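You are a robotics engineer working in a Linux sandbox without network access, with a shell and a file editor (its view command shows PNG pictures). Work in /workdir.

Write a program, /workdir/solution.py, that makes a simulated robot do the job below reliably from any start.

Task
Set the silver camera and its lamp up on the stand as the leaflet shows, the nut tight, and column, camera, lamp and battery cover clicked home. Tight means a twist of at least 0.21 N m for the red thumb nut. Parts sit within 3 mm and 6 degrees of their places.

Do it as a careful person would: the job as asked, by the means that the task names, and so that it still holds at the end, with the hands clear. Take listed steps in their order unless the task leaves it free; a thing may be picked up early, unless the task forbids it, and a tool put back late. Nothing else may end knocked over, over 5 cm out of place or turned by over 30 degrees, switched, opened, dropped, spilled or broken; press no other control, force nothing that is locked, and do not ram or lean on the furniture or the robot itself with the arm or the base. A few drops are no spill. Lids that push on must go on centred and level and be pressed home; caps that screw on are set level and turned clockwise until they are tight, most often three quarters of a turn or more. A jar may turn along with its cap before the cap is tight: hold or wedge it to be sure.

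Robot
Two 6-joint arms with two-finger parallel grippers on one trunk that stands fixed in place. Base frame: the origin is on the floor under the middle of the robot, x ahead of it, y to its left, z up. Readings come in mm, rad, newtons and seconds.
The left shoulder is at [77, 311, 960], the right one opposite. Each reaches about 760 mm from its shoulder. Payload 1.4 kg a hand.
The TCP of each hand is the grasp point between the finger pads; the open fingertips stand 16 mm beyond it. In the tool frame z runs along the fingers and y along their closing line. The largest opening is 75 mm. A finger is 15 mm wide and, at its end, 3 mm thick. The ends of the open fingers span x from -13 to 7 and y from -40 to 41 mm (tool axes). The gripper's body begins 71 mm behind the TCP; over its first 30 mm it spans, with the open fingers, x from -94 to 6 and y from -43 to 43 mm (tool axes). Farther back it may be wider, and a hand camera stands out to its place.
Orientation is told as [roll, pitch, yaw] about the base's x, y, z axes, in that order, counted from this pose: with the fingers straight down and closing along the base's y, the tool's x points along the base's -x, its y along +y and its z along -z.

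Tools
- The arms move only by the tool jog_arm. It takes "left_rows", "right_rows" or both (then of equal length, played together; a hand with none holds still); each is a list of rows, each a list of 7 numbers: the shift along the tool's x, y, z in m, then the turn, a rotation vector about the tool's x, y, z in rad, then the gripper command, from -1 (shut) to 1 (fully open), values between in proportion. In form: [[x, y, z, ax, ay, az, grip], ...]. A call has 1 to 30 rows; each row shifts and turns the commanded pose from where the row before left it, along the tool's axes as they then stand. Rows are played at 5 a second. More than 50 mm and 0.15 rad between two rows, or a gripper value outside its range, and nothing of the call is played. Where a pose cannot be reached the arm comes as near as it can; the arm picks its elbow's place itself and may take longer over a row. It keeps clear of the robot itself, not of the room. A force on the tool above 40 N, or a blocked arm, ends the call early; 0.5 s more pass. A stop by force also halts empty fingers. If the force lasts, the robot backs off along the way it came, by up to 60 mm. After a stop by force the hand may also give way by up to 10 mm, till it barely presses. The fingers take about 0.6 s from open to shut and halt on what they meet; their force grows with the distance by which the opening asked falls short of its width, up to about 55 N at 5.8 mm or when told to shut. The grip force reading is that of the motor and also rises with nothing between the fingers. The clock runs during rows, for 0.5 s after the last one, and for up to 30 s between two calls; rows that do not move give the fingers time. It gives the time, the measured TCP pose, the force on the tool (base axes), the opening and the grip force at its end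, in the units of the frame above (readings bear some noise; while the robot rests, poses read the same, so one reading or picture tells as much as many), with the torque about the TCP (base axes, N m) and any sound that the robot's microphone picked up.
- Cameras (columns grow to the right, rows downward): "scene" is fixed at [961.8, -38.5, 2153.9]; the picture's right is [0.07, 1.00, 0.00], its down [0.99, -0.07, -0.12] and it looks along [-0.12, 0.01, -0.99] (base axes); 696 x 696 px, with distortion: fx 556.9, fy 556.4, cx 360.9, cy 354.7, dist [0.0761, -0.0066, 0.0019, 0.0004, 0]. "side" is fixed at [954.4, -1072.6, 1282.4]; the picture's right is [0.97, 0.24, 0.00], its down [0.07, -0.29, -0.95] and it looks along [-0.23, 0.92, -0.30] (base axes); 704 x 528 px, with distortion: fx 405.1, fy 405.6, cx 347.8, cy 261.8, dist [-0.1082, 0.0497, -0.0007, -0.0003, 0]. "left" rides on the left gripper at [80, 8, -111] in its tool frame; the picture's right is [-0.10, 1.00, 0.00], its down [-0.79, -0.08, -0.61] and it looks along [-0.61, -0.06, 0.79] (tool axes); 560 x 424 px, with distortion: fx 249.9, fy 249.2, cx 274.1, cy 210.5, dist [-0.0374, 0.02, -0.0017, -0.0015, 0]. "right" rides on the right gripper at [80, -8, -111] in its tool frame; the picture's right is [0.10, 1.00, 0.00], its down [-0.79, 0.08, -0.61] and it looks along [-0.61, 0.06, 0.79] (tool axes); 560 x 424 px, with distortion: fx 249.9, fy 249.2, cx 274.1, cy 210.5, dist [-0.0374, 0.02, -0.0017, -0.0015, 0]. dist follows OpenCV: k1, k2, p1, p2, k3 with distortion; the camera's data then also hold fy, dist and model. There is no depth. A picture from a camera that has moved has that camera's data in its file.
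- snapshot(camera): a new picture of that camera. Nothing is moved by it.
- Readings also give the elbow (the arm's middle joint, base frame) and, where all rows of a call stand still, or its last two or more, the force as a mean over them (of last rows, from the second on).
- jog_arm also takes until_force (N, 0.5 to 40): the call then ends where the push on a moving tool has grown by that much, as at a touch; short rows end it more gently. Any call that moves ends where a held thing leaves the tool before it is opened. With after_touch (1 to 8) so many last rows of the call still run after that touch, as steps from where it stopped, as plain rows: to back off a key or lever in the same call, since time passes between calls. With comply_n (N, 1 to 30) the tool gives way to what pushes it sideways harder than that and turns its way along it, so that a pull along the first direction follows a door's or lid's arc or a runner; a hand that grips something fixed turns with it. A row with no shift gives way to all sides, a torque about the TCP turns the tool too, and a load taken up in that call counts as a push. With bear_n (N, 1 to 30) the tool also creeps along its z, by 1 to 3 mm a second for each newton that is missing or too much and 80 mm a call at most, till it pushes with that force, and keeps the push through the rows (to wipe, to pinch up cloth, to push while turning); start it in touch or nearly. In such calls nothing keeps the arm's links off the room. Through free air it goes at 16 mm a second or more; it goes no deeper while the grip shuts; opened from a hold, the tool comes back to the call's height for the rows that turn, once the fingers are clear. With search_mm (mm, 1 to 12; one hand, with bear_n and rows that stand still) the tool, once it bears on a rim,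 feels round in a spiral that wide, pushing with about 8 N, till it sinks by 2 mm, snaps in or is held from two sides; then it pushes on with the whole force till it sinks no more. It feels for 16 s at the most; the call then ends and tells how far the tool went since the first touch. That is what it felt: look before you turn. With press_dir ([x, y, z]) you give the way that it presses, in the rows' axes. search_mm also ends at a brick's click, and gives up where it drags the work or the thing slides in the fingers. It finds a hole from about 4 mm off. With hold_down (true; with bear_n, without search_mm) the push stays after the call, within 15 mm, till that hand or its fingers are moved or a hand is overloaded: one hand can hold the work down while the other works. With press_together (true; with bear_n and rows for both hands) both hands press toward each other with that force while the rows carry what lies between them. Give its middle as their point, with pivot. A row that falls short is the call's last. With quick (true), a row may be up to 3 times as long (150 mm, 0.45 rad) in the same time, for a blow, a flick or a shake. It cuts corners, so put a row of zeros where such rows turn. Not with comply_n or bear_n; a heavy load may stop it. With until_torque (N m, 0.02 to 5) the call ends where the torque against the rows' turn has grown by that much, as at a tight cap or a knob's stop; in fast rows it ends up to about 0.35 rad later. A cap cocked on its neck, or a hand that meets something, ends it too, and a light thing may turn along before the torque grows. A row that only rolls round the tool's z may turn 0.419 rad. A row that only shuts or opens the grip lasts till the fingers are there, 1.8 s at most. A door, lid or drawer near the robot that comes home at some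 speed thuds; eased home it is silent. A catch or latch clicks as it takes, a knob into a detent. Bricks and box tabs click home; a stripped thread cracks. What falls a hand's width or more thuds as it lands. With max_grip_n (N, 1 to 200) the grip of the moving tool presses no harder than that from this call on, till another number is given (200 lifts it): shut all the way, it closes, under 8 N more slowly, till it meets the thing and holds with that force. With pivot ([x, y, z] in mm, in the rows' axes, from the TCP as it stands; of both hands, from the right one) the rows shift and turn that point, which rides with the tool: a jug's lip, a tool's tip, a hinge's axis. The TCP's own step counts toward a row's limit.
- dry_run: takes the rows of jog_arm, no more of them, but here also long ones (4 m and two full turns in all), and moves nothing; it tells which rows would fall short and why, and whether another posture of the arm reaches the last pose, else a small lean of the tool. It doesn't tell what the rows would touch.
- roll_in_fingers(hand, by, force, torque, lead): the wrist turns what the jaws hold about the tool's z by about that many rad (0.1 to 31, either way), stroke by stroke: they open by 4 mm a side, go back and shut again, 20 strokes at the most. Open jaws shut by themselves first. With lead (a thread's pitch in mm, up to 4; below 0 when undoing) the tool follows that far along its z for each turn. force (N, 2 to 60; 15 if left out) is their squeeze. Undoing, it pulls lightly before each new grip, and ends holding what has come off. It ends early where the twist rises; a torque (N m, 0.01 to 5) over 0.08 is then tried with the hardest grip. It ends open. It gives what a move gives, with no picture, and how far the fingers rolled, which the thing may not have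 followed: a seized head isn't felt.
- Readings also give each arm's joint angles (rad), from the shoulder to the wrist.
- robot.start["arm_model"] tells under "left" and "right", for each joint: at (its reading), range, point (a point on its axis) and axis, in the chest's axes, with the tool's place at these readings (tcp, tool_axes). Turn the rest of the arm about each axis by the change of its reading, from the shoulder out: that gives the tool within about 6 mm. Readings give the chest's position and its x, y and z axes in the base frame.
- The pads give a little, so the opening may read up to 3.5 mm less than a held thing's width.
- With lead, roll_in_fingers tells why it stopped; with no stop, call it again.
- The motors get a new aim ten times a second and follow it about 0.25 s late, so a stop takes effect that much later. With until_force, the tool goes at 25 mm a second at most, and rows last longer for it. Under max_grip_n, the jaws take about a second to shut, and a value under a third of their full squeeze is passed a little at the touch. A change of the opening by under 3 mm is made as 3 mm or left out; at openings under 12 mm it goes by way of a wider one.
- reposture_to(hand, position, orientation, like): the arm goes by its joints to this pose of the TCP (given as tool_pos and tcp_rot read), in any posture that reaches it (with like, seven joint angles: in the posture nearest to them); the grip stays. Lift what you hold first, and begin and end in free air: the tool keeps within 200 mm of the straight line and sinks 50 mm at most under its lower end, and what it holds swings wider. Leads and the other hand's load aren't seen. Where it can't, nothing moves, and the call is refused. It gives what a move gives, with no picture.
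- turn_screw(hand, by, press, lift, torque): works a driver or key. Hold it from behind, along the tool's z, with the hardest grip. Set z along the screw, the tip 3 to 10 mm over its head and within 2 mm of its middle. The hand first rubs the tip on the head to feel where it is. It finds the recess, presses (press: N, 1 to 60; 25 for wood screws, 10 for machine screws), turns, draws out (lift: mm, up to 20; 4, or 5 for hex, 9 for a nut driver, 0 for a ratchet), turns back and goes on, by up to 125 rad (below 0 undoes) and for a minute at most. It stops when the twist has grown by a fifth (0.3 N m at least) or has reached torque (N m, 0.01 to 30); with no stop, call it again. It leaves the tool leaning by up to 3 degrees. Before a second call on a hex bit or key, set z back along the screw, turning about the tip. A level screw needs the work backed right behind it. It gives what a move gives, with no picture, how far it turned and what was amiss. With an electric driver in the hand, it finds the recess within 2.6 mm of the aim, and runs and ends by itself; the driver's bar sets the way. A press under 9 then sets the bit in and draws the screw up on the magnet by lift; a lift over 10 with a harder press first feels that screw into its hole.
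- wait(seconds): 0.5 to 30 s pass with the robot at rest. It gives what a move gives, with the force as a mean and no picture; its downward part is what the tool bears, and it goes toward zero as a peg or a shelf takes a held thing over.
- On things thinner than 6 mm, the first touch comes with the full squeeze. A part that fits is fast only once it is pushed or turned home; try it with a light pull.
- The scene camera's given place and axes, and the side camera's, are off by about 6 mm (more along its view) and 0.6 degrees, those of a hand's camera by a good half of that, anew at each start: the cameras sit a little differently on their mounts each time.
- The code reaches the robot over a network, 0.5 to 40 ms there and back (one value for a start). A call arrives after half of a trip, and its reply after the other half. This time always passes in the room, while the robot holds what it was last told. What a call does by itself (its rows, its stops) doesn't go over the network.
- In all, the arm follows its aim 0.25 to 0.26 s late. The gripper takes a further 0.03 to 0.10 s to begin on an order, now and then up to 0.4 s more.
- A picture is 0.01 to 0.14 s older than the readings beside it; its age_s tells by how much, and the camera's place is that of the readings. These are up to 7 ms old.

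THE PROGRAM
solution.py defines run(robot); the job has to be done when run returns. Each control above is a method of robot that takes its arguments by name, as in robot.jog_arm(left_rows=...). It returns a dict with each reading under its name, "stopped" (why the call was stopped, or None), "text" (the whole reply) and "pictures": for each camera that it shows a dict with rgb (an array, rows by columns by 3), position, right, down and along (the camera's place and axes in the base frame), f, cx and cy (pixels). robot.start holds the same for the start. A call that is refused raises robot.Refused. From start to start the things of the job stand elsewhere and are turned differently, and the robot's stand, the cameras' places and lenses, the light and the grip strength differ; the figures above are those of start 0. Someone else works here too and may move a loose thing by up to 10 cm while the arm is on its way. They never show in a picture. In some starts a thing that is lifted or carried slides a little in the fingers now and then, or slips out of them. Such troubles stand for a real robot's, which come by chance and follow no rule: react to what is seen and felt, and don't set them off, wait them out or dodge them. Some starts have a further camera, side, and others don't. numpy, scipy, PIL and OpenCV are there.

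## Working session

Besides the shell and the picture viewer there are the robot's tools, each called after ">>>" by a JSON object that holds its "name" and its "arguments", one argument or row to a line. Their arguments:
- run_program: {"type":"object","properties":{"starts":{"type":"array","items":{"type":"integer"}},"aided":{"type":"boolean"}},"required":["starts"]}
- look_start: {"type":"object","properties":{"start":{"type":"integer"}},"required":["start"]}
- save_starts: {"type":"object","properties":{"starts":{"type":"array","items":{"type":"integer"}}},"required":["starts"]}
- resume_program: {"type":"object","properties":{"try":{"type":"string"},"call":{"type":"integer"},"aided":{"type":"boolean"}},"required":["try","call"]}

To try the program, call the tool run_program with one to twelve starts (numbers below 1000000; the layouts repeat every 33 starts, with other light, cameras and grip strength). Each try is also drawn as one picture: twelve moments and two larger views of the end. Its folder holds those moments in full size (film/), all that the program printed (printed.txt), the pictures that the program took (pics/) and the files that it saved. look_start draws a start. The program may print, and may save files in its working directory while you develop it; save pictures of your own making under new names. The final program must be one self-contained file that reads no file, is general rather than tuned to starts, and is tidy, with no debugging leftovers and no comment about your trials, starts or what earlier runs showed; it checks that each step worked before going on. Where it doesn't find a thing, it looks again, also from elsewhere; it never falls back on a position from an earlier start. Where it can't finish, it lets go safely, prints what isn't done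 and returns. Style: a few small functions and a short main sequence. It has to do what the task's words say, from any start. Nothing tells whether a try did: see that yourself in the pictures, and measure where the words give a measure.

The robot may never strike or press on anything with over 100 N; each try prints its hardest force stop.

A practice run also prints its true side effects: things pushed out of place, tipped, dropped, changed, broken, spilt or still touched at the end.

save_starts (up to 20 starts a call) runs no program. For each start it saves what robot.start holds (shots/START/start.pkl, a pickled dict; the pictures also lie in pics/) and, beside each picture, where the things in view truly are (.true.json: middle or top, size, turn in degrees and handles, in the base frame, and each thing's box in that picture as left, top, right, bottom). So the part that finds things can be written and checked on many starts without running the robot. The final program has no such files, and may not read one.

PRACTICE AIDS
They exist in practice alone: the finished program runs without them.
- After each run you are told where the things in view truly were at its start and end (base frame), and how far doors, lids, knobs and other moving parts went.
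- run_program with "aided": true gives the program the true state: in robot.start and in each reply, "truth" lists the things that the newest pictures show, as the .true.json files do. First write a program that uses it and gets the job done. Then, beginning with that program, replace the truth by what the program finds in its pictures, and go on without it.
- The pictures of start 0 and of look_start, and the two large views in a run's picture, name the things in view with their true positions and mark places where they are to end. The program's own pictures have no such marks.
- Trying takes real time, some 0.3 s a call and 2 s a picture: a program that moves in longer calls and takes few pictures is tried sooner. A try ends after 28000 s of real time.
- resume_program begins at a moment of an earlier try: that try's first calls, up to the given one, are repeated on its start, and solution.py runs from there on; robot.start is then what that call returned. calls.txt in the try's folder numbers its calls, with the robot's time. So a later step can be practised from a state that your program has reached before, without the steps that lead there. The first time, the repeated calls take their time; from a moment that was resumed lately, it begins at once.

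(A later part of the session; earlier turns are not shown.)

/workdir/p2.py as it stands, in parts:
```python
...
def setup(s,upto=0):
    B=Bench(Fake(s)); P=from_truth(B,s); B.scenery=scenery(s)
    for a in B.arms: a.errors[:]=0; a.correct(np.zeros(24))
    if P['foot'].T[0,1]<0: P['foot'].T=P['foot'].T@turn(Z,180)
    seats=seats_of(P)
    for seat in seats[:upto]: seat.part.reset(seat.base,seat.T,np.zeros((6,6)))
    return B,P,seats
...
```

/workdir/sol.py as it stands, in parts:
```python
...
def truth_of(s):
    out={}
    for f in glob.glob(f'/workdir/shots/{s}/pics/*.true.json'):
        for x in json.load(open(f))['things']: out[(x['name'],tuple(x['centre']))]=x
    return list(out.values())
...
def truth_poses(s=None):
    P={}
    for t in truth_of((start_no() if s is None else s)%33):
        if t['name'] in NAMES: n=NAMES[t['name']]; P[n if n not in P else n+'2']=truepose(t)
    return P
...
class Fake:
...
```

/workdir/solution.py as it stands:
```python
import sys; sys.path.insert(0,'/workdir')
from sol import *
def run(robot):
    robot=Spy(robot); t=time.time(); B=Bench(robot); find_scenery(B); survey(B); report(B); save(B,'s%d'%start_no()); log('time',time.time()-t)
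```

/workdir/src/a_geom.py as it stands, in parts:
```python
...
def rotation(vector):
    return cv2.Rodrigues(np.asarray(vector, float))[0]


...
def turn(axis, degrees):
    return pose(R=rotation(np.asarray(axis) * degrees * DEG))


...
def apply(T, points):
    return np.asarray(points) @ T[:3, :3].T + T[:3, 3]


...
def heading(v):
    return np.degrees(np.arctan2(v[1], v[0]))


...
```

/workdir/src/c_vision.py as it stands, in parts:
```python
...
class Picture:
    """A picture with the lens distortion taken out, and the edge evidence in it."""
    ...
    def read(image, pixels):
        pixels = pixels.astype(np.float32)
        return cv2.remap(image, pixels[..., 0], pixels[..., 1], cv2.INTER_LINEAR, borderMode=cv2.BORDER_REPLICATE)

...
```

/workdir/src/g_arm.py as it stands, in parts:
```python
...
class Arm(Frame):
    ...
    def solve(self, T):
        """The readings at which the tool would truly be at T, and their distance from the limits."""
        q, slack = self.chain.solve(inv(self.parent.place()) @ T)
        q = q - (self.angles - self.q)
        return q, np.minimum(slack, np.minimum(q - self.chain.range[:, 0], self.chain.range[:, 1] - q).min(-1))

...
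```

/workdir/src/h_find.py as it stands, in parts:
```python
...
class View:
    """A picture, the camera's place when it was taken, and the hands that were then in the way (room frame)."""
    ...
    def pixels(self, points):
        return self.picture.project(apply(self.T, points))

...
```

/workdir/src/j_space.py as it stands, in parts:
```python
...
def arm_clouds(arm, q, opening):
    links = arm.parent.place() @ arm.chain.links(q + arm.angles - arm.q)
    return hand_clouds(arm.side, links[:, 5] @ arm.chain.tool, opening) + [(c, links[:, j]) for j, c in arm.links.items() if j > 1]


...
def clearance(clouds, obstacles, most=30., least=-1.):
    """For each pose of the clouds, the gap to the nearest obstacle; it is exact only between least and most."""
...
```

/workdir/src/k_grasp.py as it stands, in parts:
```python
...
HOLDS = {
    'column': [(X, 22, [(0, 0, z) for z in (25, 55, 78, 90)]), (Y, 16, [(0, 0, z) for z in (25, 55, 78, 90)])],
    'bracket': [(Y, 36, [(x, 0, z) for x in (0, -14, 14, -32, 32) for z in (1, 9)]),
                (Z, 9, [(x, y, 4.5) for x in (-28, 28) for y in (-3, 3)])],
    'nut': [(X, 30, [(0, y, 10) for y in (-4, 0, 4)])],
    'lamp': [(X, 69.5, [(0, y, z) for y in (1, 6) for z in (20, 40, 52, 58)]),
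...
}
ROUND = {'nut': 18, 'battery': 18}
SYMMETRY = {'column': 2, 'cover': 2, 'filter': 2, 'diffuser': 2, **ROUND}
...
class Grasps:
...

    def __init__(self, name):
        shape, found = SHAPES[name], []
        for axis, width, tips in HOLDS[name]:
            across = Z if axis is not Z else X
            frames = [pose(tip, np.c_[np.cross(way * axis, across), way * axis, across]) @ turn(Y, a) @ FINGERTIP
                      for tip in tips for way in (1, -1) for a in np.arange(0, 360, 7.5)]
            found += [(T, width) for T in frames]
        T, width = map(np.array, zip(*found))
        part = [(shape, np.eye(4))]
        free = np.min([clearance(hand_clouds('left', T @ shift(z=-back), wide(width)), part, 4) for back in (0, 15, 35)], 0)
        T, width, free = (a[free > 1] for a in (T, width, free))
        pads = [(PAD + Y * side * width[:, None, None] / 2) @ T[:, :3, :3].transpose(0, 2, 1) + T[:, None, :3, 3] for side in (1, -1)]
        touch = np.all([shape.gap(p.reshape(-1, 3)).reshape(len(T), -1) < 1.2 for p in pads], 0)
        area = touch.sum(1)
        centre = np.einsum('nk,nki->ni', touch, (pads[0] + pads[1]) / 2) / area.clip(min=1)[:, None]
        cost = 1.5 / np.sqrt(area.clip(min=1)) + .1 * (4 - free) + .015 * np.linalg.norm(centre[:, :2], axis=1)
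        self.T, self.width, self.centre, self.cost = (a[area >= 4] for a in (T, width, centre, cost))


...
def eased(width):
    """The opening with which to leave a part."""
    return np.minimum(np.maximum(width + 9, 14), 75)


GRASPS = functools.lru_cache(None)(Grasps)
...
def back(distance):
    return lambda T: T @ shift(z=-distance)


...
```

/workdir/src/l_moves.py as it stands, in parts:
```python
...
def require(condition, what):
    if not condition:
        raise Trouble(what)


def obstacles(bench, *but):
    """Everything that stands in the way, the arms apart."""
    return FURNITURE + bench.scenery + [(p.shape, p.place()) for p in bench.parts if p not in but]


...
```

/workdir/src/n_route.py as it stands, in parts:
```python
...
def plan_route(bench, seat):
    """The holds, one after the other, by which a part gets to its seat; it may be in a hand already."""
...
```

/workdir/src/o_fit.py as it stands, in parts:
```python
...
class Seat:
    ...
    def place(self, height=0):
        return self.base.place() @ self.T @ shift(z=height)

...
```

```bash
cd /workdir; cat src/n_route.py src/o_fit.py
```

```text
# ---------------------------------------------------------------- from where a part lies to its seat, by one hand or both

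MEETINGS = np.array([pose(p, R) for p, R in zip(RANDOM.uniform([330, -90, 990], [450, 90, 1110], (6000, 3)),
                                               Rotation.random(6000, random_state=0).as_matrix())])
Hold = collections.namedtuple('Hold', 'arm T width meeting', defaults=[None])


def picking(bench, arm, part, T, width):
    return ease_of(arm, part.place() @ T, wide(width), [back(0), back(45), up(35)], obstacles(bench, part))


def placing(bench, arm, seat, T, width):
    """For each hold: the cost of seating the part with it, the turn to give the part, and the height to let go at."""
    turns, costs = turns_of(seat.part.name), []
    poses = (seat.place() @ turns[:, None] @ T).reshape(-1, 4, 4)
    for height in seat.drops:
        moves = [up(height), lambda P: up(height)(back(40)(P)), up(seat.depth + 22)]
        costs.append(ease_of(arm, poses, np.tile(eased(width), len(turns)), moves, obstacles(bench, seat.part)) + .03 * height)
    costs = np.reshape(costs, (-1, len(T)))
    height, which = np.divmod(costs.argmin(0), len(turns))
    return costs.min(0), turns[which], np.array(seat.drops)[height]


def beside(giver, T, width):
    """The cost of each of the other hand's holds while the giver still holds on."""
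    side, gaps = giver.arm.other.side, np.full(len(T), 12.)
    for mine, theirs, opening, other_opening in ((0, 0, eased(giver.width), wide(width)), (0, 22, giver.width, wide(width)),
                                                 (20, 0, eased(giver.width), width), (0, 45, giver.width, wide(width))):
        ok = gaps > 4
        hand = hand_obstacles(giver.arm.side, giver.T @ shift(z=-mine), opening)
        gaps[ok] = np.minimum(gaps[ok], clearance(hand_clouds(side, T[ok] @ shift(z=-theirs), other_opening[ok]), hand, 12, 4))
    return np.where(gaps > 4, .08 * (12 - gaps), np.inf)


def meeting(bench, part, giver, taker):
    """A pose of the part in free air at which both hands can hold it, or None."""
    solved = [hold.arm.solve(MEETINGS @ hold.T @ shift(z=-away)) for hold in (giver, taker) for away in (0, 45)]
    slack = np.min([slack for _, slack in solved], 0)
    for i in [i for i in np.argsort(-slack)[:25] if slack[i] > .15]:
        mine, theirs = (np.array([q[i] for q, _ in pair]) for pair in (solved[:2], solved[2:]))
        links = arm_obstacles(giver.arm, mine[0], giver.width)[-3:]
        if (clearance(arm_clouds(giver.arm, mine, 75), obstacles(bench, part)).min() > 25
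                and clearance(arm_clouds(taker.arm, theirs, 75), obstacles(bench, part) + links).min() > 25):
            return MEETINGS[i]
    return None


def likeliest(costs, count):
    """The indices of some of the cheapest options, shuffled a little so that they differ."""
    return [i for i in np.argsort(costs + RANDOM.uniform(0, .25, len(costs)))[:count] if np.isfinite(costs[i])]


def plan_route(bench, seat):
    """The holds, one after the other, by which a part gets to its seat; it may be in a hand already."""
    part, grasps = seat.part, GRASPS(seat.part.name)
    turns = turns_of(part.name)
    T, width, own = (turns[:, None] @ grasps.T).reshape(-1, 4, 4), np.tile(grasps.width, len(turns)), np.tile(grasps.cost, len(turns))
    ends = {arm: np.tile(placing(bench, arm, seat, grasps.T, grasps.width)[0], len(turns)) for arm in bench.arms}

    def onward(giver, hand_overs):
        costs = own + (ends[giver.arm.other] if hand_overs == 1 else 0)
        some = np.array(likeliest(costs, 500), int)
        costs = costs[some] + beside(giver, T[some], width[some])
        for k in likeliest(costs, 12):
            taker = Hold(giver.arm.other, T[some[k]], width[some[k]])
            place = meeting(bench, part, giver, taker)
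            rest = None if place is None else onward(taker, 1) if hand_overs > 1 else (0, [])
            if rest:
                return costs[k] + rest[0] + .7, [taker._replace(meeting=place)] + rest[1]
        return None

    routes, firsts = [], []
    for arm in bench.arms:
        if arm.held is part:
            hold = Hold(arm, inv(part.T), arm.width)
            firsts.append((0, hold))
            routes.append((placing(bench, arm, seat, hold.T[None], np.array([hold.width]))[0][0], [hold]))
        elif arm.other.held is not part:
            costs = picking(bench, arm, part, T, width) + own
            firsts += [(costs[i], Hold(arm, T[i], width[i])) for i in likeliest(costs, 14)]
            routes += [(costs[i] + ends[arm][i], [Hold(arm, T[i], width[i])]) for i in [np.argmin(costs + ends[arm])]]
    routes = [route for route in routes if np.isfinite(route[0])]
    for hand_overs in (1, 2):
        if not routes:
            found = ((cost, hold, onward(hold, hand_overs)) for cost, hold in sorted(firsts, key=lambda first: first[0]))
            routes = list(itertools.islice(((cost + rest[0], [hold] + rest[1]) for cost, hold, rest in found if rest), 5))
    require(routes, 'no way to bring the %s to its place' % part.name)
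    cost, route = min(routes, key=lambda route: route[0])
    log('ROUTE', part.name, '%.2f' % cost, *[x for h in route for x in (h.arm.side, h.width, (h.T @ inv(FINGERTIP))[:3, 3], h.T[:3, 2])])
    return route


def hand_over(bench, taker):
    giver = taker.arm.other
    part = giver.held
    go(bench, giver, giver.solve(taker.meeting @ inv(part.T))[0])
    check_held(bench, giver)
    grip(bench, taker.arm, part, taker.T, taker.width)
    giver.held = None
    withdraw(giver)
    check_held(bench, taker.arm)
    park(bench, giver)


def fetch(bench, seat):
    """Get the part into a hand that can seat it, and return that arm."""
    route = plan_route(bench, seat)
    arm = route[0].arm
    if not arm.held:
        park(bench, arm.other)
        grip(bench, arm, seat.part, route[0].T, route[0].width)
        lift(bench, arm, 35)
    for hold in route[1:]:
        hand_over(bench, hold)
    return route[-1].arm
# ---------------------------------------------------------------- putting parts in their places

class Seat:
    """Where a part belongs on its base. It slides `depth` mm from first touch to home, and may drop the last few."""

    def __init__(self, part, base, place, depth, drops=(0,), snaps=False):
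        self.part, self.base, self.T, self.depth, self.drops, self.snaps = part, base, pose(place), depth, drops, snaps

    def place(self, height=0):
        return self.base.place() @ self.T @ shift(z=height)

    def error(self):
        """The part's offset from home (mm and rad), in the seat's axes."""
        return twist_of(inv(self.place()) @ self.part.place())


def guide_in(bench, arm, seat):
    """Lower the held part onto its seat and nudge it toward the middle until it sinks in."""
    part, mouth = seat.part, seat.depth
    for attempt in range(4):
        arm.line(seat.place(mouth + 4) @ inv(part.T), step=6)
        arm.settle(seat.place(mouth + 4), part.T)
        bench.look(arm)
        arm.settle(seat.place(mouth + 4), part.T)
        log('  hover', seat.error() / [1, 1, 1, DEG, DEG, DEG])
        arm.bear(seat.place(mouth - 1), part.T, -Z)
        for k, side_force in enumerate((0, 1.5, 2, 0, 2, 2.5)):
            error = seat.error()
            log('  feel', k, error / [1, 1, 1, DEG, DEG, DEG], arm.wrench[:3])
            if error[2] < mouth - 3:
                return
            if k == 3:
                bench.look(arm)
                error = seat.error()
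            if np.hypot(*error[:2]) > 4:
                break
            push = unit(np.r_[-error[:2], 0]) * side_force - 4 * Z
            goal = seat.place(error[2] - 2) @ pose(np.r_[error[:2], 0] * (k == 0))
            arm.bear(goal, part.T, seat.place()[:3, :3] @ push, rows=2)
    raise Trouble('the %s does not go in' % part.name)


def slide_down(arm, seat, height):
    """Let the part run down its guide under a light push."""
    for force in (3, 3, 3, 3, 3, 4, 5, 6, 7):
        left = seat.error()[2] - height
        log('  slide', seat.error() / [1, 1, 1, DEG, DEG, DEG], arm.wrench[:3])
        if left < 1.5:
            return
        arm.bear(seat.place(height + max(left - 10, 0)), seat.part.T, -Z * force * (left < 30 or force > 3), rows=3)
    raise Trouble('the %s sticks on its way in' % seat.part.name)


def press(arm, at, force):
    """Push down once with this force and ease off again; tell whether something snapped."""
    rest, effort = arm.q + arm.neutral(), arm.effort(-Z * force, at)
    effort += np.clip(effort, -arm.lag, arm.lag)
    reply = arm.command(rest + np.outer([.2, .4, .6, .8, 1, 1, .8, .6, .4, .2, .05], effort))
    log('  press', force, arm.wrench[:3])
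    return any(sound in str(reply.get('heard')) for sound in ('snap', 'click'))


FORCES = (18, 23, 27, 31)


def press_home(arm, seat):
    require(any(press(arm, seat.part.T, force) for force in FORCES), 'the %s does not click' % seat.part.name)


def cap_shows(bench, arm, seat):
    """Only a battery's shiny cap stands out of its bore."""
    picture, ring = bench.snapshot(arm.side), np.c_[disc(9.5), [48.3] * 20]
    cap, lamp = (np.median(picture.read(picture.rgb, picture.project(apply(inv(arm.camera.place()) @ seat.place(), points))[None]).min(2))
                 for points in (ring, ring * [2.2, 2.2, 0] + Z * 42.5))
    log('  cap', cap, lamp)
    return cap > 1.4 * lamp


def check_seated(bench, arm, seat):
    """Look at the part on its base; from then on it is known to be home."""
    part = seat.part
    part.reset(seat.base, seat.T, spread(.4, .4, 2, .6, .6, 1))
    seen = part in bench.look(arm).seen or part.name == 'battery' and cap_shows(bench, arm, seat)
    error = seat.error()
    log('  seated', part.name, bool(seen), error / [1, 1, 1, DEG, DEG, DEG])
    require(seen and abs(error[:3]).max() < 2.5 and abs(error[3:5]).max() < 4 * DEG, 'the %s is not home' % part.name)
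    part.reset(seat.base, seat.T, spread(.2, .2, .2, .2, .2, .5))


def put_in(bench, arm, seat):
    """Carry the held part to its seat, guide it in and let go."""
    part = seat.part
    cost, which, drop = (a[0] for a in placing(bench, arm, seat, inv(part.T)[None], np.array([arm.width])))
    require(np.isfinite(cost), 'the %s is held awkwardly' % part.name)
    seat.T = seat.T @ which
    park(bench, arm.other)
    go(bench, arm, arm.solve(seat.place(seat.depth + 22) @ inv(part.T))[0])
    check_held(bench, arm)
    guide_in(bench, arm, seat)
    slide_down(arm, seat, drop + 3 * seat.snaps)
    if seat.snaps:
        press_home(arm, seat)
    let_go(arm, seat.base)
    bench.foot.loosen(ON_TABLE)
    check_seated(bench, arm, seat)


# ---------------------------------------------------------------- the thumb nut

def nut_hold(azimuth, tilt):
    return shift(z=10.5) @ turn(Z, azimuth) @ turn(Y, -tilt) @ FINGERS_DOWN @ FINGERTIP


def plan_strokes(bench, nut):
    """The arm and the holds, 20 degrees apart and clockwise, that give the longest free stroke."""
    options = []
    for arm, tilt in itertools.product(bench.arms, (30, 38, 45, 52, 60)):
        holds = np.array([inv(pose(R=nut.place()[:3, :3])) @ nut_hold(a, tilt) for a in range(180, -180, -5)])
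        costs = ease_of(arm, nut.place() @ holds, np.full(len(holds), 46), [back(0), back(45), up(9.1 - nut.T[2, 3])], obstacles(bench, nut))
        for free, run in itertools.groupby(range(len(holds)), lambda i: costs[i] < np.inf):
            run = list(run)
            margin = max(len(run) - 25, 4) // 2
            options.append((free * min(len(run), 29) - abs(tilt - 42) / 10, arm, holds[run[margin:-margin][:25:4]]))
    _, arm, holds = max(options, key=lambda option: option[0])
    require(len(holds) > 1, 'no room to turn the nut')
    return arm, holds


def twist_by(arm, nut, hold, degrees, push=0):
    """Turn the hand about the nut's axis, from the hold on; return the torque that is then felt."""
    steps = np.linspace(0, degrees, int(abs(degrees) / 7) + 2)[1:]
    arm.follow(arm.solve(np.array([nut.place() @ turn(Z, a) @ hold for a in steps]))[0], push=-Z * push)
    return arm.wrench[5]


def screw_tight(bench, nut):
    """Run the nut down stroke by stroke, and in small steps once the twist grows, until it is tight."""
    arm, holds = plan_strokes(bench, nut)
    park(bench, arm.other)
    approach(bench, arm, nut, holds[0], 30)
    idle = [[] for _ in holds]
    for stroke in range(240 // len(holds)):
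        arm.set_grip(0, max_grip_n=30)
        require(abs(arm.opening - 29) < 3, 'the fingers missed the nut')
        turned, felt = 0, []
        while turned < 20 * (len(holds) - 1):
            readings = idle[round(turned / 20)]
            step = 4 if felt and felt[-1] > .12 else 20 - turned % 20
            torque = twist_by(arm, nut, turn(Z, -turned) @ holds[0], -step, 4 if step == 4 else 1)
            turned += step
            felt.append(torque - np.median(readings or [torque]))
            if felt[-1] < .08:
                readings.append(torque)
            if np.mean(felt[-2:]) > .33:
                break
        log('  stroke', stroke, np.array(felt) / 10, arm.squeeze, sc(inv(nut.place() @ turn(Z, -turned) @ holds[0]) @ arm.place())[:3])
        arm.command([arm.q + arm.neutral()])
        if np.mean(felt[-2:]) > .33:
            arm.width = 30
            withdraw(arm)
            return
        arm.set_grip(42)
        nut.T = nut.T @ shift(z=-min(turned / 360, nut.T[2, 3] - 9.1))
        twist_by(arm, nut, turn(Z, -turned) @ holds[0], turned)
        bench.foot.loosen(ON_TABLE)
        bench.look(arm)
        arm.settle(nut.place() @ holds[0], tolerance=(1.5, 1, 1.5, 2.5, 2.5, 2.5), tries=3)
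    raise Trouble('the nut does not get tight')


def seats_of(parts):
    """The leaflet's steps, in their order."""
    foot, bracket, lamp = parts['foot'], parts['bracket'], parts['lamp']
    return [Seat(parts['column'], foot, (0, 0, 12.3), 32.7, snaps=True),
            Seat(bracket, foot, (0, 0, 122.5), 7),
            Seat(parts['nut'], bracket, (0, 0, 14.5), 5.3),
            Seat(lamp, bracket, (60, 0, 9.1), 7.9, snaps=True),
            Seat(parts['battery'], lamp, (15, 0, 27.5), 42.5, (3, 8, 14)),
            Seat(parts['battery2'], lamp, (-15, 0, 27.5), 42.5, (3, 8, 14)),
            Seat(parts['cover'], lamp, (0, 0, 70), 8, snaps=True),
            Seat(parts['filter'], lamp, (0, -20, 4.3), 57.7, (0, 6, 14)),
            Seat(parts['diffuser'], lamp, (0, -28, 4.3), 57.7, (0, 6, 14)),
            Seat(parts['camera'], bracket, (-68, 0, 9.1), 7.9, snaps=True)]
```

```bash
cd /workdir; cat sol.py p2.py lg.sh; ls; ls ck | head -50
```

```text
# development harness: executed inside solution.py's namespace
import glob,sys,pickle,time,json,os
for _f in sorted(glob.glob('/workdir/src/[a-y]_*.py')): exec(compile(open(_f).read(),_f,'exec'))
np.set_printoptions(precision=3,suppress=True,linewidth=220)
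_LOG=open('log.txt','w',buffering=1) if '/runs/' in os.getcwd() else sys.stdout
def log(*a): print(*[' '.join('%.*f'%(3 if abs(x).max()<.3 else 1,v) for v in x).join('[]') if isinstance(x,np.ndarray) and x.ndim==1 and len(x) else x for x in a],file=_LOG)
_N=[0]
def debug_picture(bench,pic,camera,s=2):
    _N[0]+=1; view=inv(camera.place())
    im=cv2.resize((255*(pic.rgb[:,:,::-1]/255)**.7).astype(np.uint8),None,fx=s,fy=s,interpolation=cv2.INTER_CUBIC)
    for p in bench.parts:
        l=Outline(pic,p.shape,view@p.place(),bench.occluders(camera,[p]),2.5)
        for x in l.pixels: cv2.circle(im,tuple(np.round((x*s+(s-1)/2)*8).astype(int).tolist()),5,(0,255,0),-1,cv2.LINE_AA,3)
    if camera.parent: im=im[::-1,::-1]
    cv2.imwrite('o%03d.jpg'%_N[0],im,[cv2.IMWRITE_JPEG_QUALITY,88]); log('  pic o%03d'%_N[0],'call',_CALLS[0])
_CALLS=[0]
class Spy:
    def __init__(s,r): s.r=r; s.start=r.start; s.Refused=r.Refused; s.last=r.start; s.truth=None
    def __getattr__(s,n):
        f=getattr(s.r,n)
        def g(**k):
            d=f(**k); _CALLS[0]+=1
            if n=='snapshot': s.truth=d.get('truth')
            if n not in('dry_run','snapshot'):
                s.last=d
                extra=[l for l in d['text'].split('\n') if l and not l.startswith(('stops so far','time_s','left_','right_','chest','left joints allow','right joints allow'))]
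                if extra and n!='snapshot': log('  [%d]'%_CALLS[0],n,extra)
            return d
        return g
NAMES={'photo stand foot':'foot','camera bracket':'bracket','green battery':'battery','amber filter':'filter','white diffuser':'diffuser','square column':'column','red thumb nut':'nut','silver camera':'camera','black photo lamp':'lamp','blue battery cover':'cover','camera parts holder':'holder'}
def truepose(t):
    n=NAMES[t['name']]; T=pose(t['centre'])@turn(Z,t['yaw'])@turn(X,t['tilt'] if t['tilt']>80 else 0)
    return T@pose(-SHAPES[n].middle)
def truth_of(s):
    out={}
    for f in glob.glob(f'/workdir/shots/{s}/pics/*.true.json'):
        for x in json.load(open(f))['things']: out[(x['name'],tuple(x['centre']))]=x
    return list(out.values())
def start_no(): return int(os.getcwd().split('start')[-1].split('_')[0])
def truth_poses(s=None):
    P={}
    for t in truth_of((start_no() if s is None else s)%33):
        if t['name'] in NAMES: n=NAMES[t['name']]; P[n if n not in P else n+'2']=truepose(t)
    return P
def from_truth(bench,s=None):
    for k,T in truth_poses(s).items():
        p=bench.kit[k]; tl=3 if k in('filter','diffuser') else 1 if k in('column','camera') else .05
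        a=adjoint(inv(T)@pose(apply(T,p.shape.middle))); p.reset(None,T,a@spread(1,1,.2,tl,tl,1)@a.T); p.known=SURE
    return bench.kit
def report(B):
    TP=truth_poses(); off=pose(TP['foot'][:3,3]-B.foot.place()[:3,3]); line='REPORT %d off %s'%(start_no(),off[:2,3].round())
    for k,p in B.kit.items():
        if p.known<SURE: line+=' %s:%s'%(k,'MR'[p.known]); continue
        best=(1e9,0,0)
        for kk,T in TP.items():
            if kk.rstrip('2')==p.name:
                for a in np.arange(0,360,{'foot':180,'cover':180,'nut':3,'battery':3}.get(p.name,360)):
                    d=np.linalg.norm(apply(off,p.centre())-apply(T,p.shape.middle)); e=np.linalg.norm(rotvec(inv(T@turn(Z,a))@p.place()))/DEG; best=min(best,(d+e,d,e))
        if best[1]>5 or best[2]>4: line+=' %s(%d,%d)'%(k,*best[1:])
    log(line,'calls',_CALLS[0],'pics',_N[0])
def sc(T): return twist_of(T)/[1,1,1,DEG,DEG,DEG]
def tool(p,az,tilt): return pose(p)@turn(Z,az)@turn(Y,-tilt)@FINGERS_DOWN
def view_pose(t,az,tilt,dist=170,off=22):
    T=tool([0,0,0],az,tilt); a=(37.6-off)*DEG
    return pose(np.array(t)-apply(T,np.array([80,0,-111])+dist*np.array([-np.sin(a),0,np.cos(a)])))@T

class Fake:
    def __init__(s,n): s.start=pickle.load(open(f'/workdir/shots/{n}/start.pkl','rb'))
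def bystanders(P):
    f=P['foot'].place()[:3,3]; out=[]
    s=Shape(); s.solid(np.concatenate([np.c_[disc(d),[z]*20] for d,z in ((300,0),(300,90),(260,140),(160,170),(40,204))])); out.append((s.done(),shift(f[0]+259,f[1]-130,760)))
    for d,h,x,y in ((220,82,25,-485),(200,40,245,185)):
        s=Shape(); s.prism(disc(d),0,h); out.append((s.done(),shift(f[0]+x,f[1]+y,760)))
    s=Shape(); s.solid(np.r_[box_corners(-220,220,-110,100,0,0),box_corners(-220,220,-10,60,275,275)]); out.append((s.done(),shift(f[0]+88,f[1]+478,760)@turn(Z,-48)))
    return out

def save(B,label,*extra):
    os.makedirs('/workdir/ck',exist_ok=True); r=B.robot
    for o in (B,*B.arms): o.robot=None
    name=os.getcwd().split('/')[-1][:3]+'_'+label
    pickle.dump((B,extra,_CALLS[0],_N[0]),open(f'/workdir/ck/{name}.pkl','wb')); log('CHECKPOINT',name,'call',_CALLS[0])
    for o in (B,*B.arms): o.robot=r
def load(robot,name):
    B,extra,_CALLS[0],_N[0]=pickle.load(open(f'/workdir/ck/{name}.pkl','rb'))
    for o in (B,*B.arms): o.robot=robot
    for p in B.kit.values(): p.shape=SHAPES[p.name]
    for a in B.arms: a.__dict__.setdefault('adrift',False)
    return (B,*extra)
def direct(B,p,goal,depth,arms=None,low=0,only=None):
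    g=GRASPS(p.name); obs=obstacles(B,p); S=turns_of(p.name); best=(np.inf,)
    for a in arms or B.arms:
        pk=ease_of(a,(p.place()@S[:,None]@g.T).reshape(-1,4,4),np.tile(wide(g.width),len(S)),[back(0),back(45),up(35)],obs).reshape(len(S),-1)
        pl=ease_of(a,(goal@S[:,None]@g.T).reshape(-1,4,4),np.tile(eased(g.width),len(S)),[up(low),lambda T:up(low)(back(40)(T)),up(depth+20)],obs).reshape(len(S),-1)
        tot=pk.min(0)+pl.min(0)+g.cost+(0 if only is None else np.where(only(g),0,np.inf)); i=tot.argmin()
        if tot[i]<best[0]: s1,s2=S[pk[:,i].argmin()],S[pl[:,i].argmin()]; best=(tot[i],a,s1@g.T[i],g.width[i],s2@inv(s1))
    log('DIRECT',p.name,best[0],best[1].side,best[2][:3,3],best[2][:3,2],best[3]); return best[1:]
def begin(robot,s=None):
    B=Bench(robot); P=from_truth(B,s); B.scenery=bystanders(P); B.foot=foot=P['foot']
    if foot.T[0,1]<0: foot.T=foot.T@turn(Z,180)
    return B,P,seats_of(P)
def steps(B,P,seats,first,last=10):
    for k,seat in list(enumerate(seats))[first:last]:
        log('==== STEP',k,seat.part.name,'call',_CALLS[0],time.strftime('%X'))
        try:
            arm=fetch(B,seat); save(B,'%dheld'%k,P,seats)
            put_in(B,arm,seat)
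            if seat.part.name=='nut': save(B,'2on',P,seats); screw_tight(B,seat.part)
            save(B,'%ddone'%k,P,seats)
        except Trouble as e:
            import traceback; save(B,'fail',P,seats); log('TROUBLE',e,[f.name for f in traceback.extract_tb(e.__traceback__)]); return
from sol import *
import sol
sol.log=lambda *a:None
def scenery(s):
    f=f'ck/scenery{s}.pkl'
    if not os.path.exists(f):
        pic=Picture(Fake(s).start['pictures']['scene']); view=View(pic,pic.told,[]); out=[]
        for n in BYSTANDERS: out+=[(n,T) for q,T in find(view,n,SHAPES[n],ROOM_AREA,[(SHAPES[m],T,1) for m,T in out])[:1] if q>.3]
        F=find(view,'foot',SHAPES['foot'],WORK_AREA,[(SHAPES[m],T,1) for m,T in out])[0][1]; off=pose(truth_poses(s)['foot'][:3,3]-F[:3,3])
        pickle.dump([(n,off@T) for n,T in out],open(f,'wb'))
    return [(SHAPES[n],T) for n,T in pickle.load(open(f,'rb'))]
def setup(s,upto=0):
    B=Bench(Fake(s)); P=from_truth(B,s); B.scenery=scenery(s)
    for a in B.arms: a.errors[:]=0; a.correct(np.zeros(24))
    if P['foot'].T[0,1]<0: P['foot'].T=P['foot'].T@turn(Z,180)
    seats=seats_of(P)
    for seat in seats[:upto]: seat.part.reset(seat.base,seat.T,np.zeros((6,6)))
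    return B,P,seats
if __name__=='__main__':
  only=os.environ.get('ONLY')
  for s in map(int,sys.argv[1:]):
    B,P,seats=setup(s); line='%2d %d,%4d'%(s,*P['foot'].T[:2,3]); t=time.time()
    for seat in seats:
        p=seat.part
        if not only or p.name in only:
          line+=' '+p.name[:3]+('_' if p.place()[2,2]<.5 else ':')
          try: line+=''.join('%s%d'%(h.arm.side[0].upper(),h.width) for h in plan_route(B,seat))
          except Trouble:
            g=GRASPS(p.name); S=turns_of(p.name); T=(S[:,None]@g.T).reshape(-1,4,4); w=np.tile(g.width,len(S))
            line+='!!'+''.join((a.side[0]+'p')*int(np.isfinite(picking(B,a,p,T,w)).any())+(a.side[0]+'q')*int(np.isfinite(placing(B,a,seat,g.T,g.width)[0]).any()) for a in B.arms)
        p.reset(seat.base,seat.T,np.zeros((6,6)))
        if p.name=='nut' and (not only or 'nut' in only):
            try: a,h=plan_strokes(B,p); line+='/%s%d'%(a.side[0],len(h))
            except Trouble: line+='/!!'
    print(line,'%.0fs'%(time.time()-t),flush=True)
#!/bin/bash
# lg.sh RUN [extra filter]
d=$(ls -d runs/$1* | tail -1); cut -c1-${W:-180} $d/log.txt | grep -v "^   fit \|pic o\|group\|STOP\|settled\|at grip${2:+\\|$2}"; grep -v '^ *[~^]*$' $d/printed.txt | tail -3 | cut -c1-200
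G1.pkl
G2_1.pkl
G2_2.pkl
__pycache__
ba.py
ba0.pkl
ba1.pkl
ba2_1.pkl
ba2_2.pkl
base.py
ck
det.py
dev.py
lg.sh
mont.py
o1
o2
p1.py
p2.py
pics
plot.py
rect.py
runs
shapes0.py
shots
sol.py
solution.py
src
start0
t.py
t1.py
t2.py
t3.py
t4.py
t5.py
t6.py
t7.py
t8.py
t9.py
tab.py
v
019_col.pkl
019_colin.pkl
020_br.pkl
020_brover.pkl
020_col.pkl
023_nuton.pkl
023_nutover.pkl
024_nutgrip.pkl
025_nut0.pkl
025_nut1.pkl
025_nut10.pkl
025_nut11.pkl
025_nut12.pkl
025_nut13.pkl
025_nut14.pkl
025_nut15.pkl
025_nut16.pkl
025_nut17.pkl
025_nut18.pkl
025_nut2.pkl
025_nut3.pkl
025_nut4.pkl
025_nut5.pkl
025_nut6.pkl
025_nut7.pkl
025_nut8.pkl
025_nut9.pkl
025_nuttight.pkl
027_0held.pkl
028_0done.pkl
028_0held.pkl
028_1done.pkl
028_1held.pkl
028_2held.pkl
028_2on.pkl
029_2done.pkl
029_3done.pkl
029_3held.pkl
030_3in.pkl
031_3done.pkl
032_4done.pkl
032_4held.pkl
032_5held.pkl
033_5held.pkl
034_5done.pkl
034_5held.pkl
035_fail.pkl
036_6done.pkl
036_6held.pkl
036_7held.pkl
```

```bash
cd /workdir; export OPENBLAS_NUM_THREADS=1; cat > t10.py <<'EOF'
from p2 import *
for s in range(33):
    P=truth_poses(s); f=P['foot']
    if f[0,1]<0: f=f@turn(Z,180)
    def d(k):
        T=P[k]; c=apply(T,SHAPES[k.rstrip('2')].middle); return '%s(%d,%4d,%4d%s)'%(k[:3],c[0],c[1],heading(T[:3,0]),'' if T[2,2]>.99 else '_%d'%np.degrees(np.arcsin(T[2,1])))
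    print('%2d'%s,'foot(%d,%4d,%4d)'%(*f[:2,3],heading(f[:3,0])),'camseat',apply(f,[-68,0,0])[:2].round(),*[d(k) for k in ('camera','lamp','bracket','holder')])
EOF
python t10.py
```

```text
 0 foot(577,  52, -91) camseat [578. 120.] cam(581, 198, 173_90) lam(492, 290, -90) bra(431,  65,-122) hol(502,-205, -93)
 1 foot(527,  48, -92) camseat [529. 116.] cam(532, 220,   7_90) lam(431, 281,-100) bra(385, 112, -90) hol(414,-176, -84)
 2 foot(582,-101, -96) camseat [589. -33.] cam(579,  78, -68_90) lam(494, 125, -90) bra(465, -43,  90) hol(507,-356, -93)
 3 foot(473,-109, -75) camseat [455. -43.] cam(520,  62, -90) lam(418,  98,  52_89) bra(349, -84, -93) hol(387,-331, -85)
 4 foot(555,  42, -93) camseat [559. 110.] cam(612, 229, 124_89) lam(514, 255, -93_89) bra(397, 122, -87) hol(487,-166, -90)
 5 foot(588,  41, -96) camseat [595. 109.] cam(611, 251,-179_90) lam(506, 244,  74_90) bra(430,  60, -89) hol(513,-174, -81)
 6 foot(403,  43,-103) camseat [418. 109.] cam(466, 209, 119_90) lam(347, 282, -87) bra(258,  47,  85) hol(326,-169, -90)
 7 foot(516,  20,-102) camseat [530.  87.] cam(544, 203,   0_90) lam(432, 216,-117) bra(362,  30, -86) hol(458,-211, -86)
 8 foot(511,  58, -80) camseat [499. 125.] cam(537, 244, -90) lam(468, 281, -97) bra(368,  78, -94) hol(441,-175, -90)
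 9 foot(511,   8, -78) camseat [497.  75.] cam(524, 180,  89_89) lam(446, 231, -88) bra(380, -21, -85) hol(465,-241, -96)
10 foot(519, -92,-101) camseat [532. -25.] cam(541,  89,-152_90) lam(442, 140, -90) bra(397,-103, -84) hol(434,-339, -94)
11 foot(533,-102, -93) camseat [537. -34.] cam(566,  97, -67) lam(434, 132, -95) bra(397, -23,-107) hol(440,-332, -89)
12 foot(513,  71, -86) camseat [508. 139.] cam(568, 233,  75_90) lam(428, 260,   2_90) bra(376,  99, -80) hol(520,-165, -82)
13 foot(439, 112, -92) camseat [441. 180.] cam(461, 286, -69) lam(279, 283, -86) bra(288, 124, 132) hol(355,-150, -90)
14 foot(528,  28, -90) camseat [528.  96.] cam(547, 198,-176_90) lam(442, 290, -90) bra(389,  54, -95) hol(441,-175, -90)
15 foot(418, -65, -71) camseat [396.  -1.] cam(471, 105, -98) lam(336, 100,-155_90) bra(251,  52,  92) hol(361,-344, -84)
16 foot(437,  20, -85) camseat [431.  88.] cam(463, 193, -85) lam(395, 235, -93) bra(276,  -1, -87) hol(305,-260, -90)
17 foot(502, 100, -94) camseat [507. 168.] cam(545, 278,  56_90) lam(379, 332,-107) bra(381, 107, -91) hol(454,-135, -79)
18 foot(540,  31, -93) camseat [544.  99.] cam(545, 225, 136_89) lam(380, 223,  -6_90) bra(381,  63,-124) hol(441,-175, -90)
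19 foot(505,  39, -92) camseat [507. 107.] cam(519, 232,  76_90) lam(420, 228, 167_90) bra(391,  60, -90) hol(441,-175, -90)
20 foot(541, -84, -90) camseat [541. -16.] cam(624,  85,  84_90) lam(451, 116, -81) bra(429, -98, -85) hol(471,-317, -86)
21 foot(529,  49, -89) camseat [528. 117.] cam(559, 186,-172_90) lam(410, 218, -93_89) bra(365,  34,-115) hol(437,-194, -95)
22 foot(403, -15, -98) camseat [412.  52.] cam(453, 187, -82) lam(263, 186, -96) bra(278,  28, -96) hol(319,-236, -97)
23 foot(529,  -6, -87) camseat [525.  62.] cam(575, 207, -87) lam(459, 239, -90) bra(404,  60, -95) hol(424,-222, -81)
24 foot(492, -65, -87) camseat [488.   3.] cam(538, 102, -14_90) lam(380, 183, -94) bra(339,  -8, -95) hol(461,-304, -91)
25 foot(509,  48, -80) camseat [497. 115.] cam(575, 233, -89_89) lam(481, 205,  10_90) bra(364,  98, -90) hol(459,-205, -87)
26 foot(517, -10,-100) camseat [529.  57.] cam(556, 170,  89_89) lam(459, 157, 121_90) bra(402, -19, -88) hol(429,-240, -91)
27 foot(534, -15, -81) camseat [523.  52.] cam(532, 168,   1_90) lam(435, 233,-101) bra(368,  16, -93) hol(441,-225, -90)
28 foot(480, -97, -90) camseat [480. -29.] cam(527,  87,  87_90) lam(396, 123, -92) bra(365, -55,  82) hol(398,-343, -89)
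29 foot(542, -29, -91) camseat [543.  39.] cam(634, 150, -90) lam(413, 164,  21_90) bra(441, -40, -90) hol(496,-293, -95)
30 foot(522,  14, -93) camseat [526.  82.] cam(568, 188, -86) lam(425, 237, -87) bra(379,   3, -82) hol(418,-221, -88)
31 foot(522, -12,-102) camseat [536.  55.] cam(584, 171, -85) lam(459, 234, -75) bra(382,  40,-104) hol(441,-225, -90)
32 foot(506, -58, -91) camseat [507.  10.] cam(559, 119,  74_90) lam(457, 150,-172_90) bra(391, -40, -90) hol(492,-288, -97)
```

View /workdir/start0/pics/000_side.png

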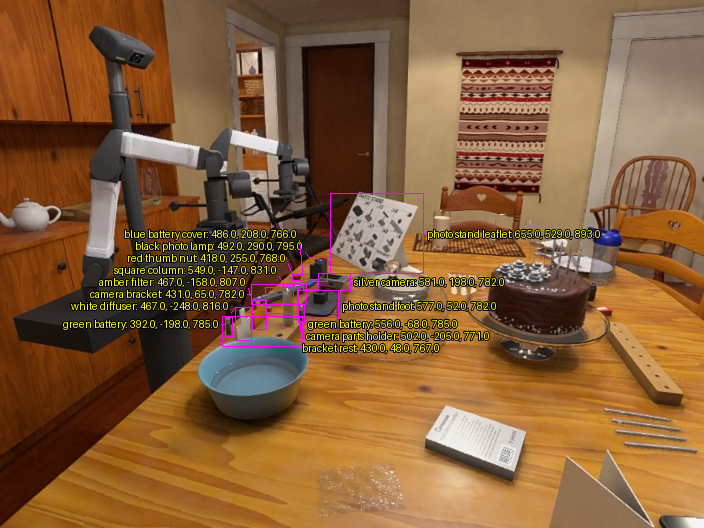

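```bash
cd /workdir; export OPENBLAS_NUM_THREADS=1; cat > t10.py <<'EOF'
from p2 import *
g=GRASPS('camera')
for s in (0,2,4,5,10,17,26,29):
    B,P,seats=setup(s,9); seat=seats[9]; line='%2d'%s
    for a in B.arms:
        T=seat.place()@g.T; obs=obstacles(B,seat.part)
        for name,moves in (('full',[up(0),back(40),up(30)]),('low',[up(0),back(25),up(16)])):
            sol_=[a.solve(m(T)) for m in moves]; sl=np.min([x[1] for x in sol_],0)
            gap=np.min([clearance(arm_clouds(a,x[0],eased(g.width)),obs,12,2) for x in sol_],0)
            sl[gap<2.4]=-9; i=sl.argmax(); line+=' %s %s %.2f'%(a.side[0],name,sl[i])
        line+=str(T[i][:3,2].round(2))+str(sol_[0][0][i].round(2))
    print(line)
print(B.left.chain.range.T, np.linalg.norm(np.diff(B.left.chain.points,axis=0),axis=1))
import json
for s in (0,4,20,21): print([ (t['name'],t['centre'],t['size'],t['yaw'],t['tilt']) for t in truth_of(s) if t['name'] in('silver camera','black photo lamp')])
im=[]
for s in (20,32,29,21,24,10):
    d=Fake(s).start['pictures']['scene']; pic=Picture(d); v=View(pic,pic.told,[]); c=v.pixels(np.array([[520,40,780.]]))[0].astype(int)
    im.append(cv2.resize(pic.rgb[c[1]-70:c[1]+70,c[0]-100:c[0]+100,::-1],None,fx=2.5,fy=2.5,interpolation=cv2.INTER_CUBIC).clip(0,255))
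cv2.imwrite('v/a.png',np.vstack([np.hstack(im[:3]),np.hstack(im[3:])]))
EOF
rm -f v/a.png; python t10.py
```

```text
 0 l full -0.17 l low -0.13[-0.02 -0.92 -0.38][ 0.14  1.09  0.58  1.19  0.41 -1.26] r full -0.52 r low -0.52[ 0.86 -0.52  0.  ][ 0.95  1.64  0.24 -0.31  3.06 -1.57]
 2 l full 0.04 l low 0.08[-0.1  -0.99 -0.13][ 0.26  1.15  0.77  0.36  0.2  -0.7 ] r full -1.04 r low -0.99[ 0.03  0.26 -0.97][ 0.49  1.2   0.24  1.56  1.35 -0.96]
 4 l full 0.01 l low 0.08[-0.05 -0.92 -0.38][ 0.16  0.98  0.79  1.11  0.41 -1.29] r full -1.10 r low -1.05[ 0.03  0.5  -0.87][ 0.65  1.21  0.24  1.34  1.18 -0.8 ]
 5 l full -0.50 l low -0.45[-0.1  -0.92 -0.38][ 0.15  1.28  0.24  1.51  0.4  -1.44] r full -0.57 r low -0.55[ 0.81 -0.59  0.  ][ 0.9   1.64  0.24 -0.31  3.1  -1.57]
10 l full -0.03 l low 0.10[-0.19 -0.97 -0.13][ 0.27  0.99  0.98  0.65  0.15 -1.04] r full 0.27 r low 0.05[ 0.1   0.49 -0.87][ 0.39  0.87  0.73  1.24  1.14 -0.92]
17 l full 0.12 l low 0.19[-0.04 -0.61 -0.79][0.06 0.77 1.13 1.24 0.92 1.56] r full -1.39 r low -1.34[ 0.01  0.13 -0.99][ 0.79  1.2   0.24  1.6   1.49 -0.71]
26 l full 0.03 l low 0.09[-0.16 -0.91 -0.38][ 0.27  0.96  0.82  1.12  0.4  -1.32] r full 0.16 r low -0.28[ 0.09  0.49 -0.87][ 0.53  1.14  0.24  1.4   1.18 -0.79]
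29 l full 0.27 l low 0.29[-0.02 -0.87 -0.5 ][0.11 0.95 1.13 0.89 0.53 1.76] r full -1.02 r low -0.97[ 0.    0.26 -0.97][ 0.63  1.2   0.24  1.55  1.36 -0.91]
[[-2.583 -1.536  0.035 -1.536  0.035 -2.059]
 [ 3.019  2.059  3.054  1.536  3.107  2.059]] [ 45.544 263.965 252.197  83.897  52.936]
[('silver camera', [581.0, 198.0, 782.0], [96.0, 44.0, 60.0], 173.0, 90), ('black photo lamp', [492.0, 290.0, 795.0], [73.0, 48.0, 70.0], -90.0, 0)]
[('silver camera', [612.0, 229.0, 782.0], [96.0, 44.0, 60.0], 124.0, 90), ('black photo lamp', [514.0, 255.0, 784.0], [73.0, 48.0, 70.0], -93.0, 90)]
[('silver camera', [624.0, 85.0, 782.0], [96.0, 44.0, 60.0], 84.0, 90), ('black photo lamp', [451.0, 116.0, 795.0], [73.0, 48.0, 70.0], -81.0, 0)]
[('silver camera', [559.0, 186.0, 782.0], [96.0, 44.0, 60.0], -172.0, 90), ('black photo lamp', [410.0, 218.0, 784.0], [73.0, 48.0, 70.0], -93.0, 90)][ WARN:0@13.098] global loadsave.cpp:1063 imwrite_ Unsupported depth image for selected encoder is fallbacked to CV_8U.
```

View /workdir/v/a.png

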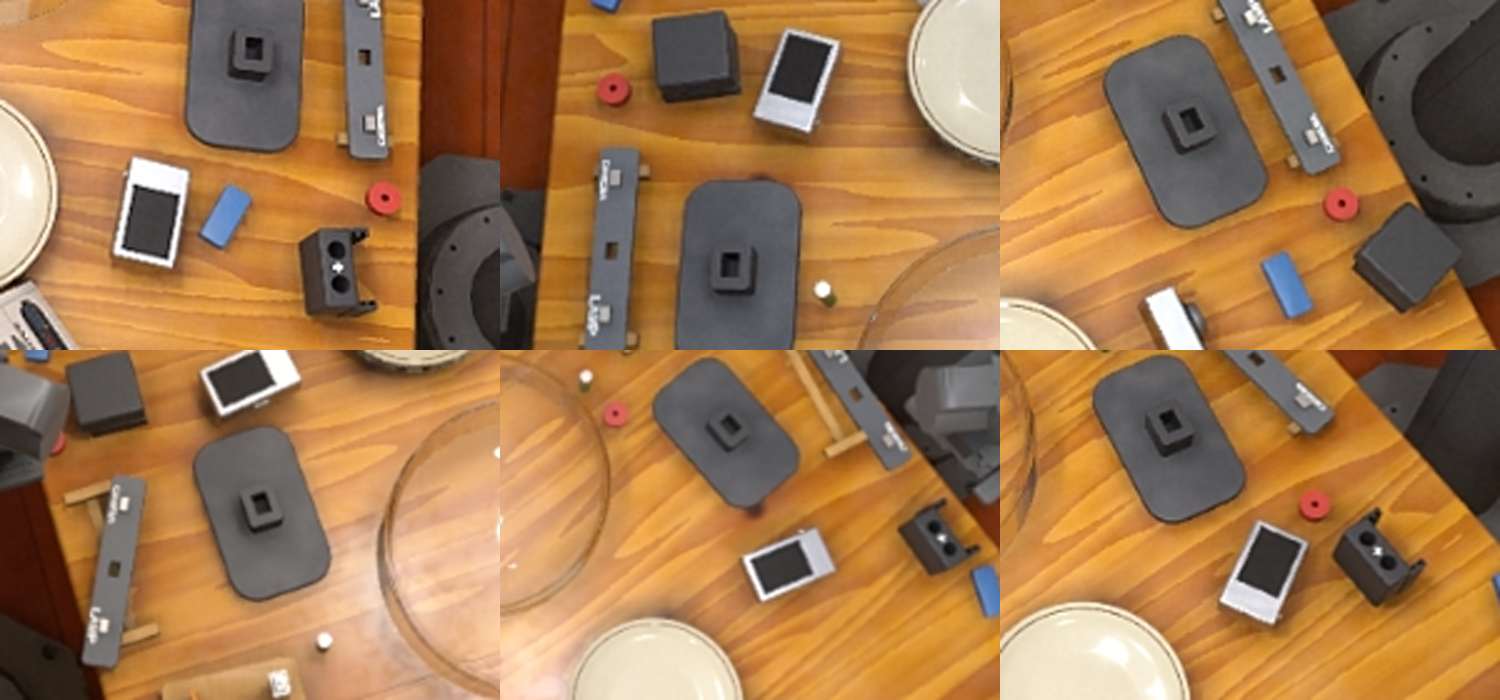

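```bash
cd /workdir; export OPENBLAS_NUM_THREADS=1; python - <<'EOF'
import re
p='src/k_grasp.py'; s=open(p).read()
s=s.replace("""ROUND = {""","""LAST_RESORT = {'camera': [(rotation(Y * a * DEG) @ X, 32.7, [(11.7, y, 27.3) for y in (-25.8, -27.5)]) for a in range(0, 180, 15)]}
ROUND = {""")
s=s.replace("""    def __init__(self, name):
        shape, found = SHAPES[name], []
        for axis, width, tips in HOLDS[name]:
            across = Z if axis is not Z else X
""","""    def __init__(self, name, desperate):
        shape, found = SHAPES[name], []
        for axis, width, tips in HOLDS[name] + LAST_RESORT.get(name, []) * desperate:
            across = X if axis is Y else Y
""")
open(p,'w').write(s)
p='src/n_route.py'; s=open(p).read()
s=s.replace('''def plan_route(bench, seat):
    """The holds, one after the other, by which a part gets to its seat; it may be in a hand already."""
    part, grasps = seat.part, GRASPS(seat.part.name)
''','''def plan_route(bench, seat):
    """The holds, one after the other, by which a part gets to its seat (it may be in a hand already), or None."""
    name = seat.part.name
    return route_by(bench, seat, GRASPS(name, False)) or name in LAST_RESORT and route_by(bench, seat, GRASPS(name, True))


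def route_by(bench, seat, grasps):
    part = seat.part
''')
s=s.replace("""    require(routes, 'no way to bring the %s to its place' % part.name)
    cost, route = min(routes, key=lambda route: route[0])
""","""    cost, route = min(routes, key=lambda route: route[0], default=(0, []))
""")
open(p,'w').write(s)
p='p2.py'; s=open(p).read()
s=s.replace("""          try: line+=''.join('%s%d'%(h.arm.side[0].upper(),h.width) for h in plan_route(B,seat))
          except Trouble:
            g=GRASPS(p.name);""","""          r=plan_route(B,seat)
          if r: line+=''.join('%s%d'%(h.arm.side[0].upper(),h.width) for h in r)
          else:
            g=GRASPS(p.name,True);""")
open(p,'w').write(s)
EOF
(ONLY=camera python p2.py $(seq 0 2 32) > o1 &  ONLY=camera python p2.py $(seq 1 2 32) > o2; wait); sort -n o1 o2 | paste - - -
```

```text
 0 577,  52 cam_L57R32 5s	 1 527,  48 cam_L57R57L31 6s	 2 582,-101 cam_L57R32 10s
 3 473,-109 cam:L31 0s	 4 555,  42 cam_L57R32 8s	 5 588,  41 cam_L57R32 13s
 6 403,  43 cam_L57R31L31 1s	 7 516,  20 cam_L57R31 0s	 8 511,  58 cam:L31 0s
 9 511,   8 cam_L57R31L31 1s	10 519, -92 cam_L57R32 3s	11 533,-102 cam:L31 0s
12 513,  71 cam_L57R57L31 0s	13 439, 112 cam:L31 0s	14 528,  28 cam_L57R31L31 1s
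15 418, -65 cam:L31 0s	16 437,  20 cam:L31 0s	17 502, 100 cam_L57R31L31 0s
18 540,  31 cam_L57R31L31 2s	19 505,  39 cam_L57R31L31 1s	20 541, -84 cam_!!lqrq 0s
21 529,  49 cam_!!lqrq 0s	22 403, -15 cam:L31 0s	23 529,  -6 cam:L31 0s
24 492, -65 cam_L57R31 0s	25 509,  48 cam_L57R57L31 1s	26 517, -10 cam_L57R32 8s
27 534, -15 cam_L57R57L31 1s	28 480, -97 cam_L57R31L31 1s	29 542, -29 cam:L32 0s
30 522,  14 cam:L31 0s	31 522, -12 cam:L31R31 0s	32 506, -58 cam_!!lqrq 0s
```

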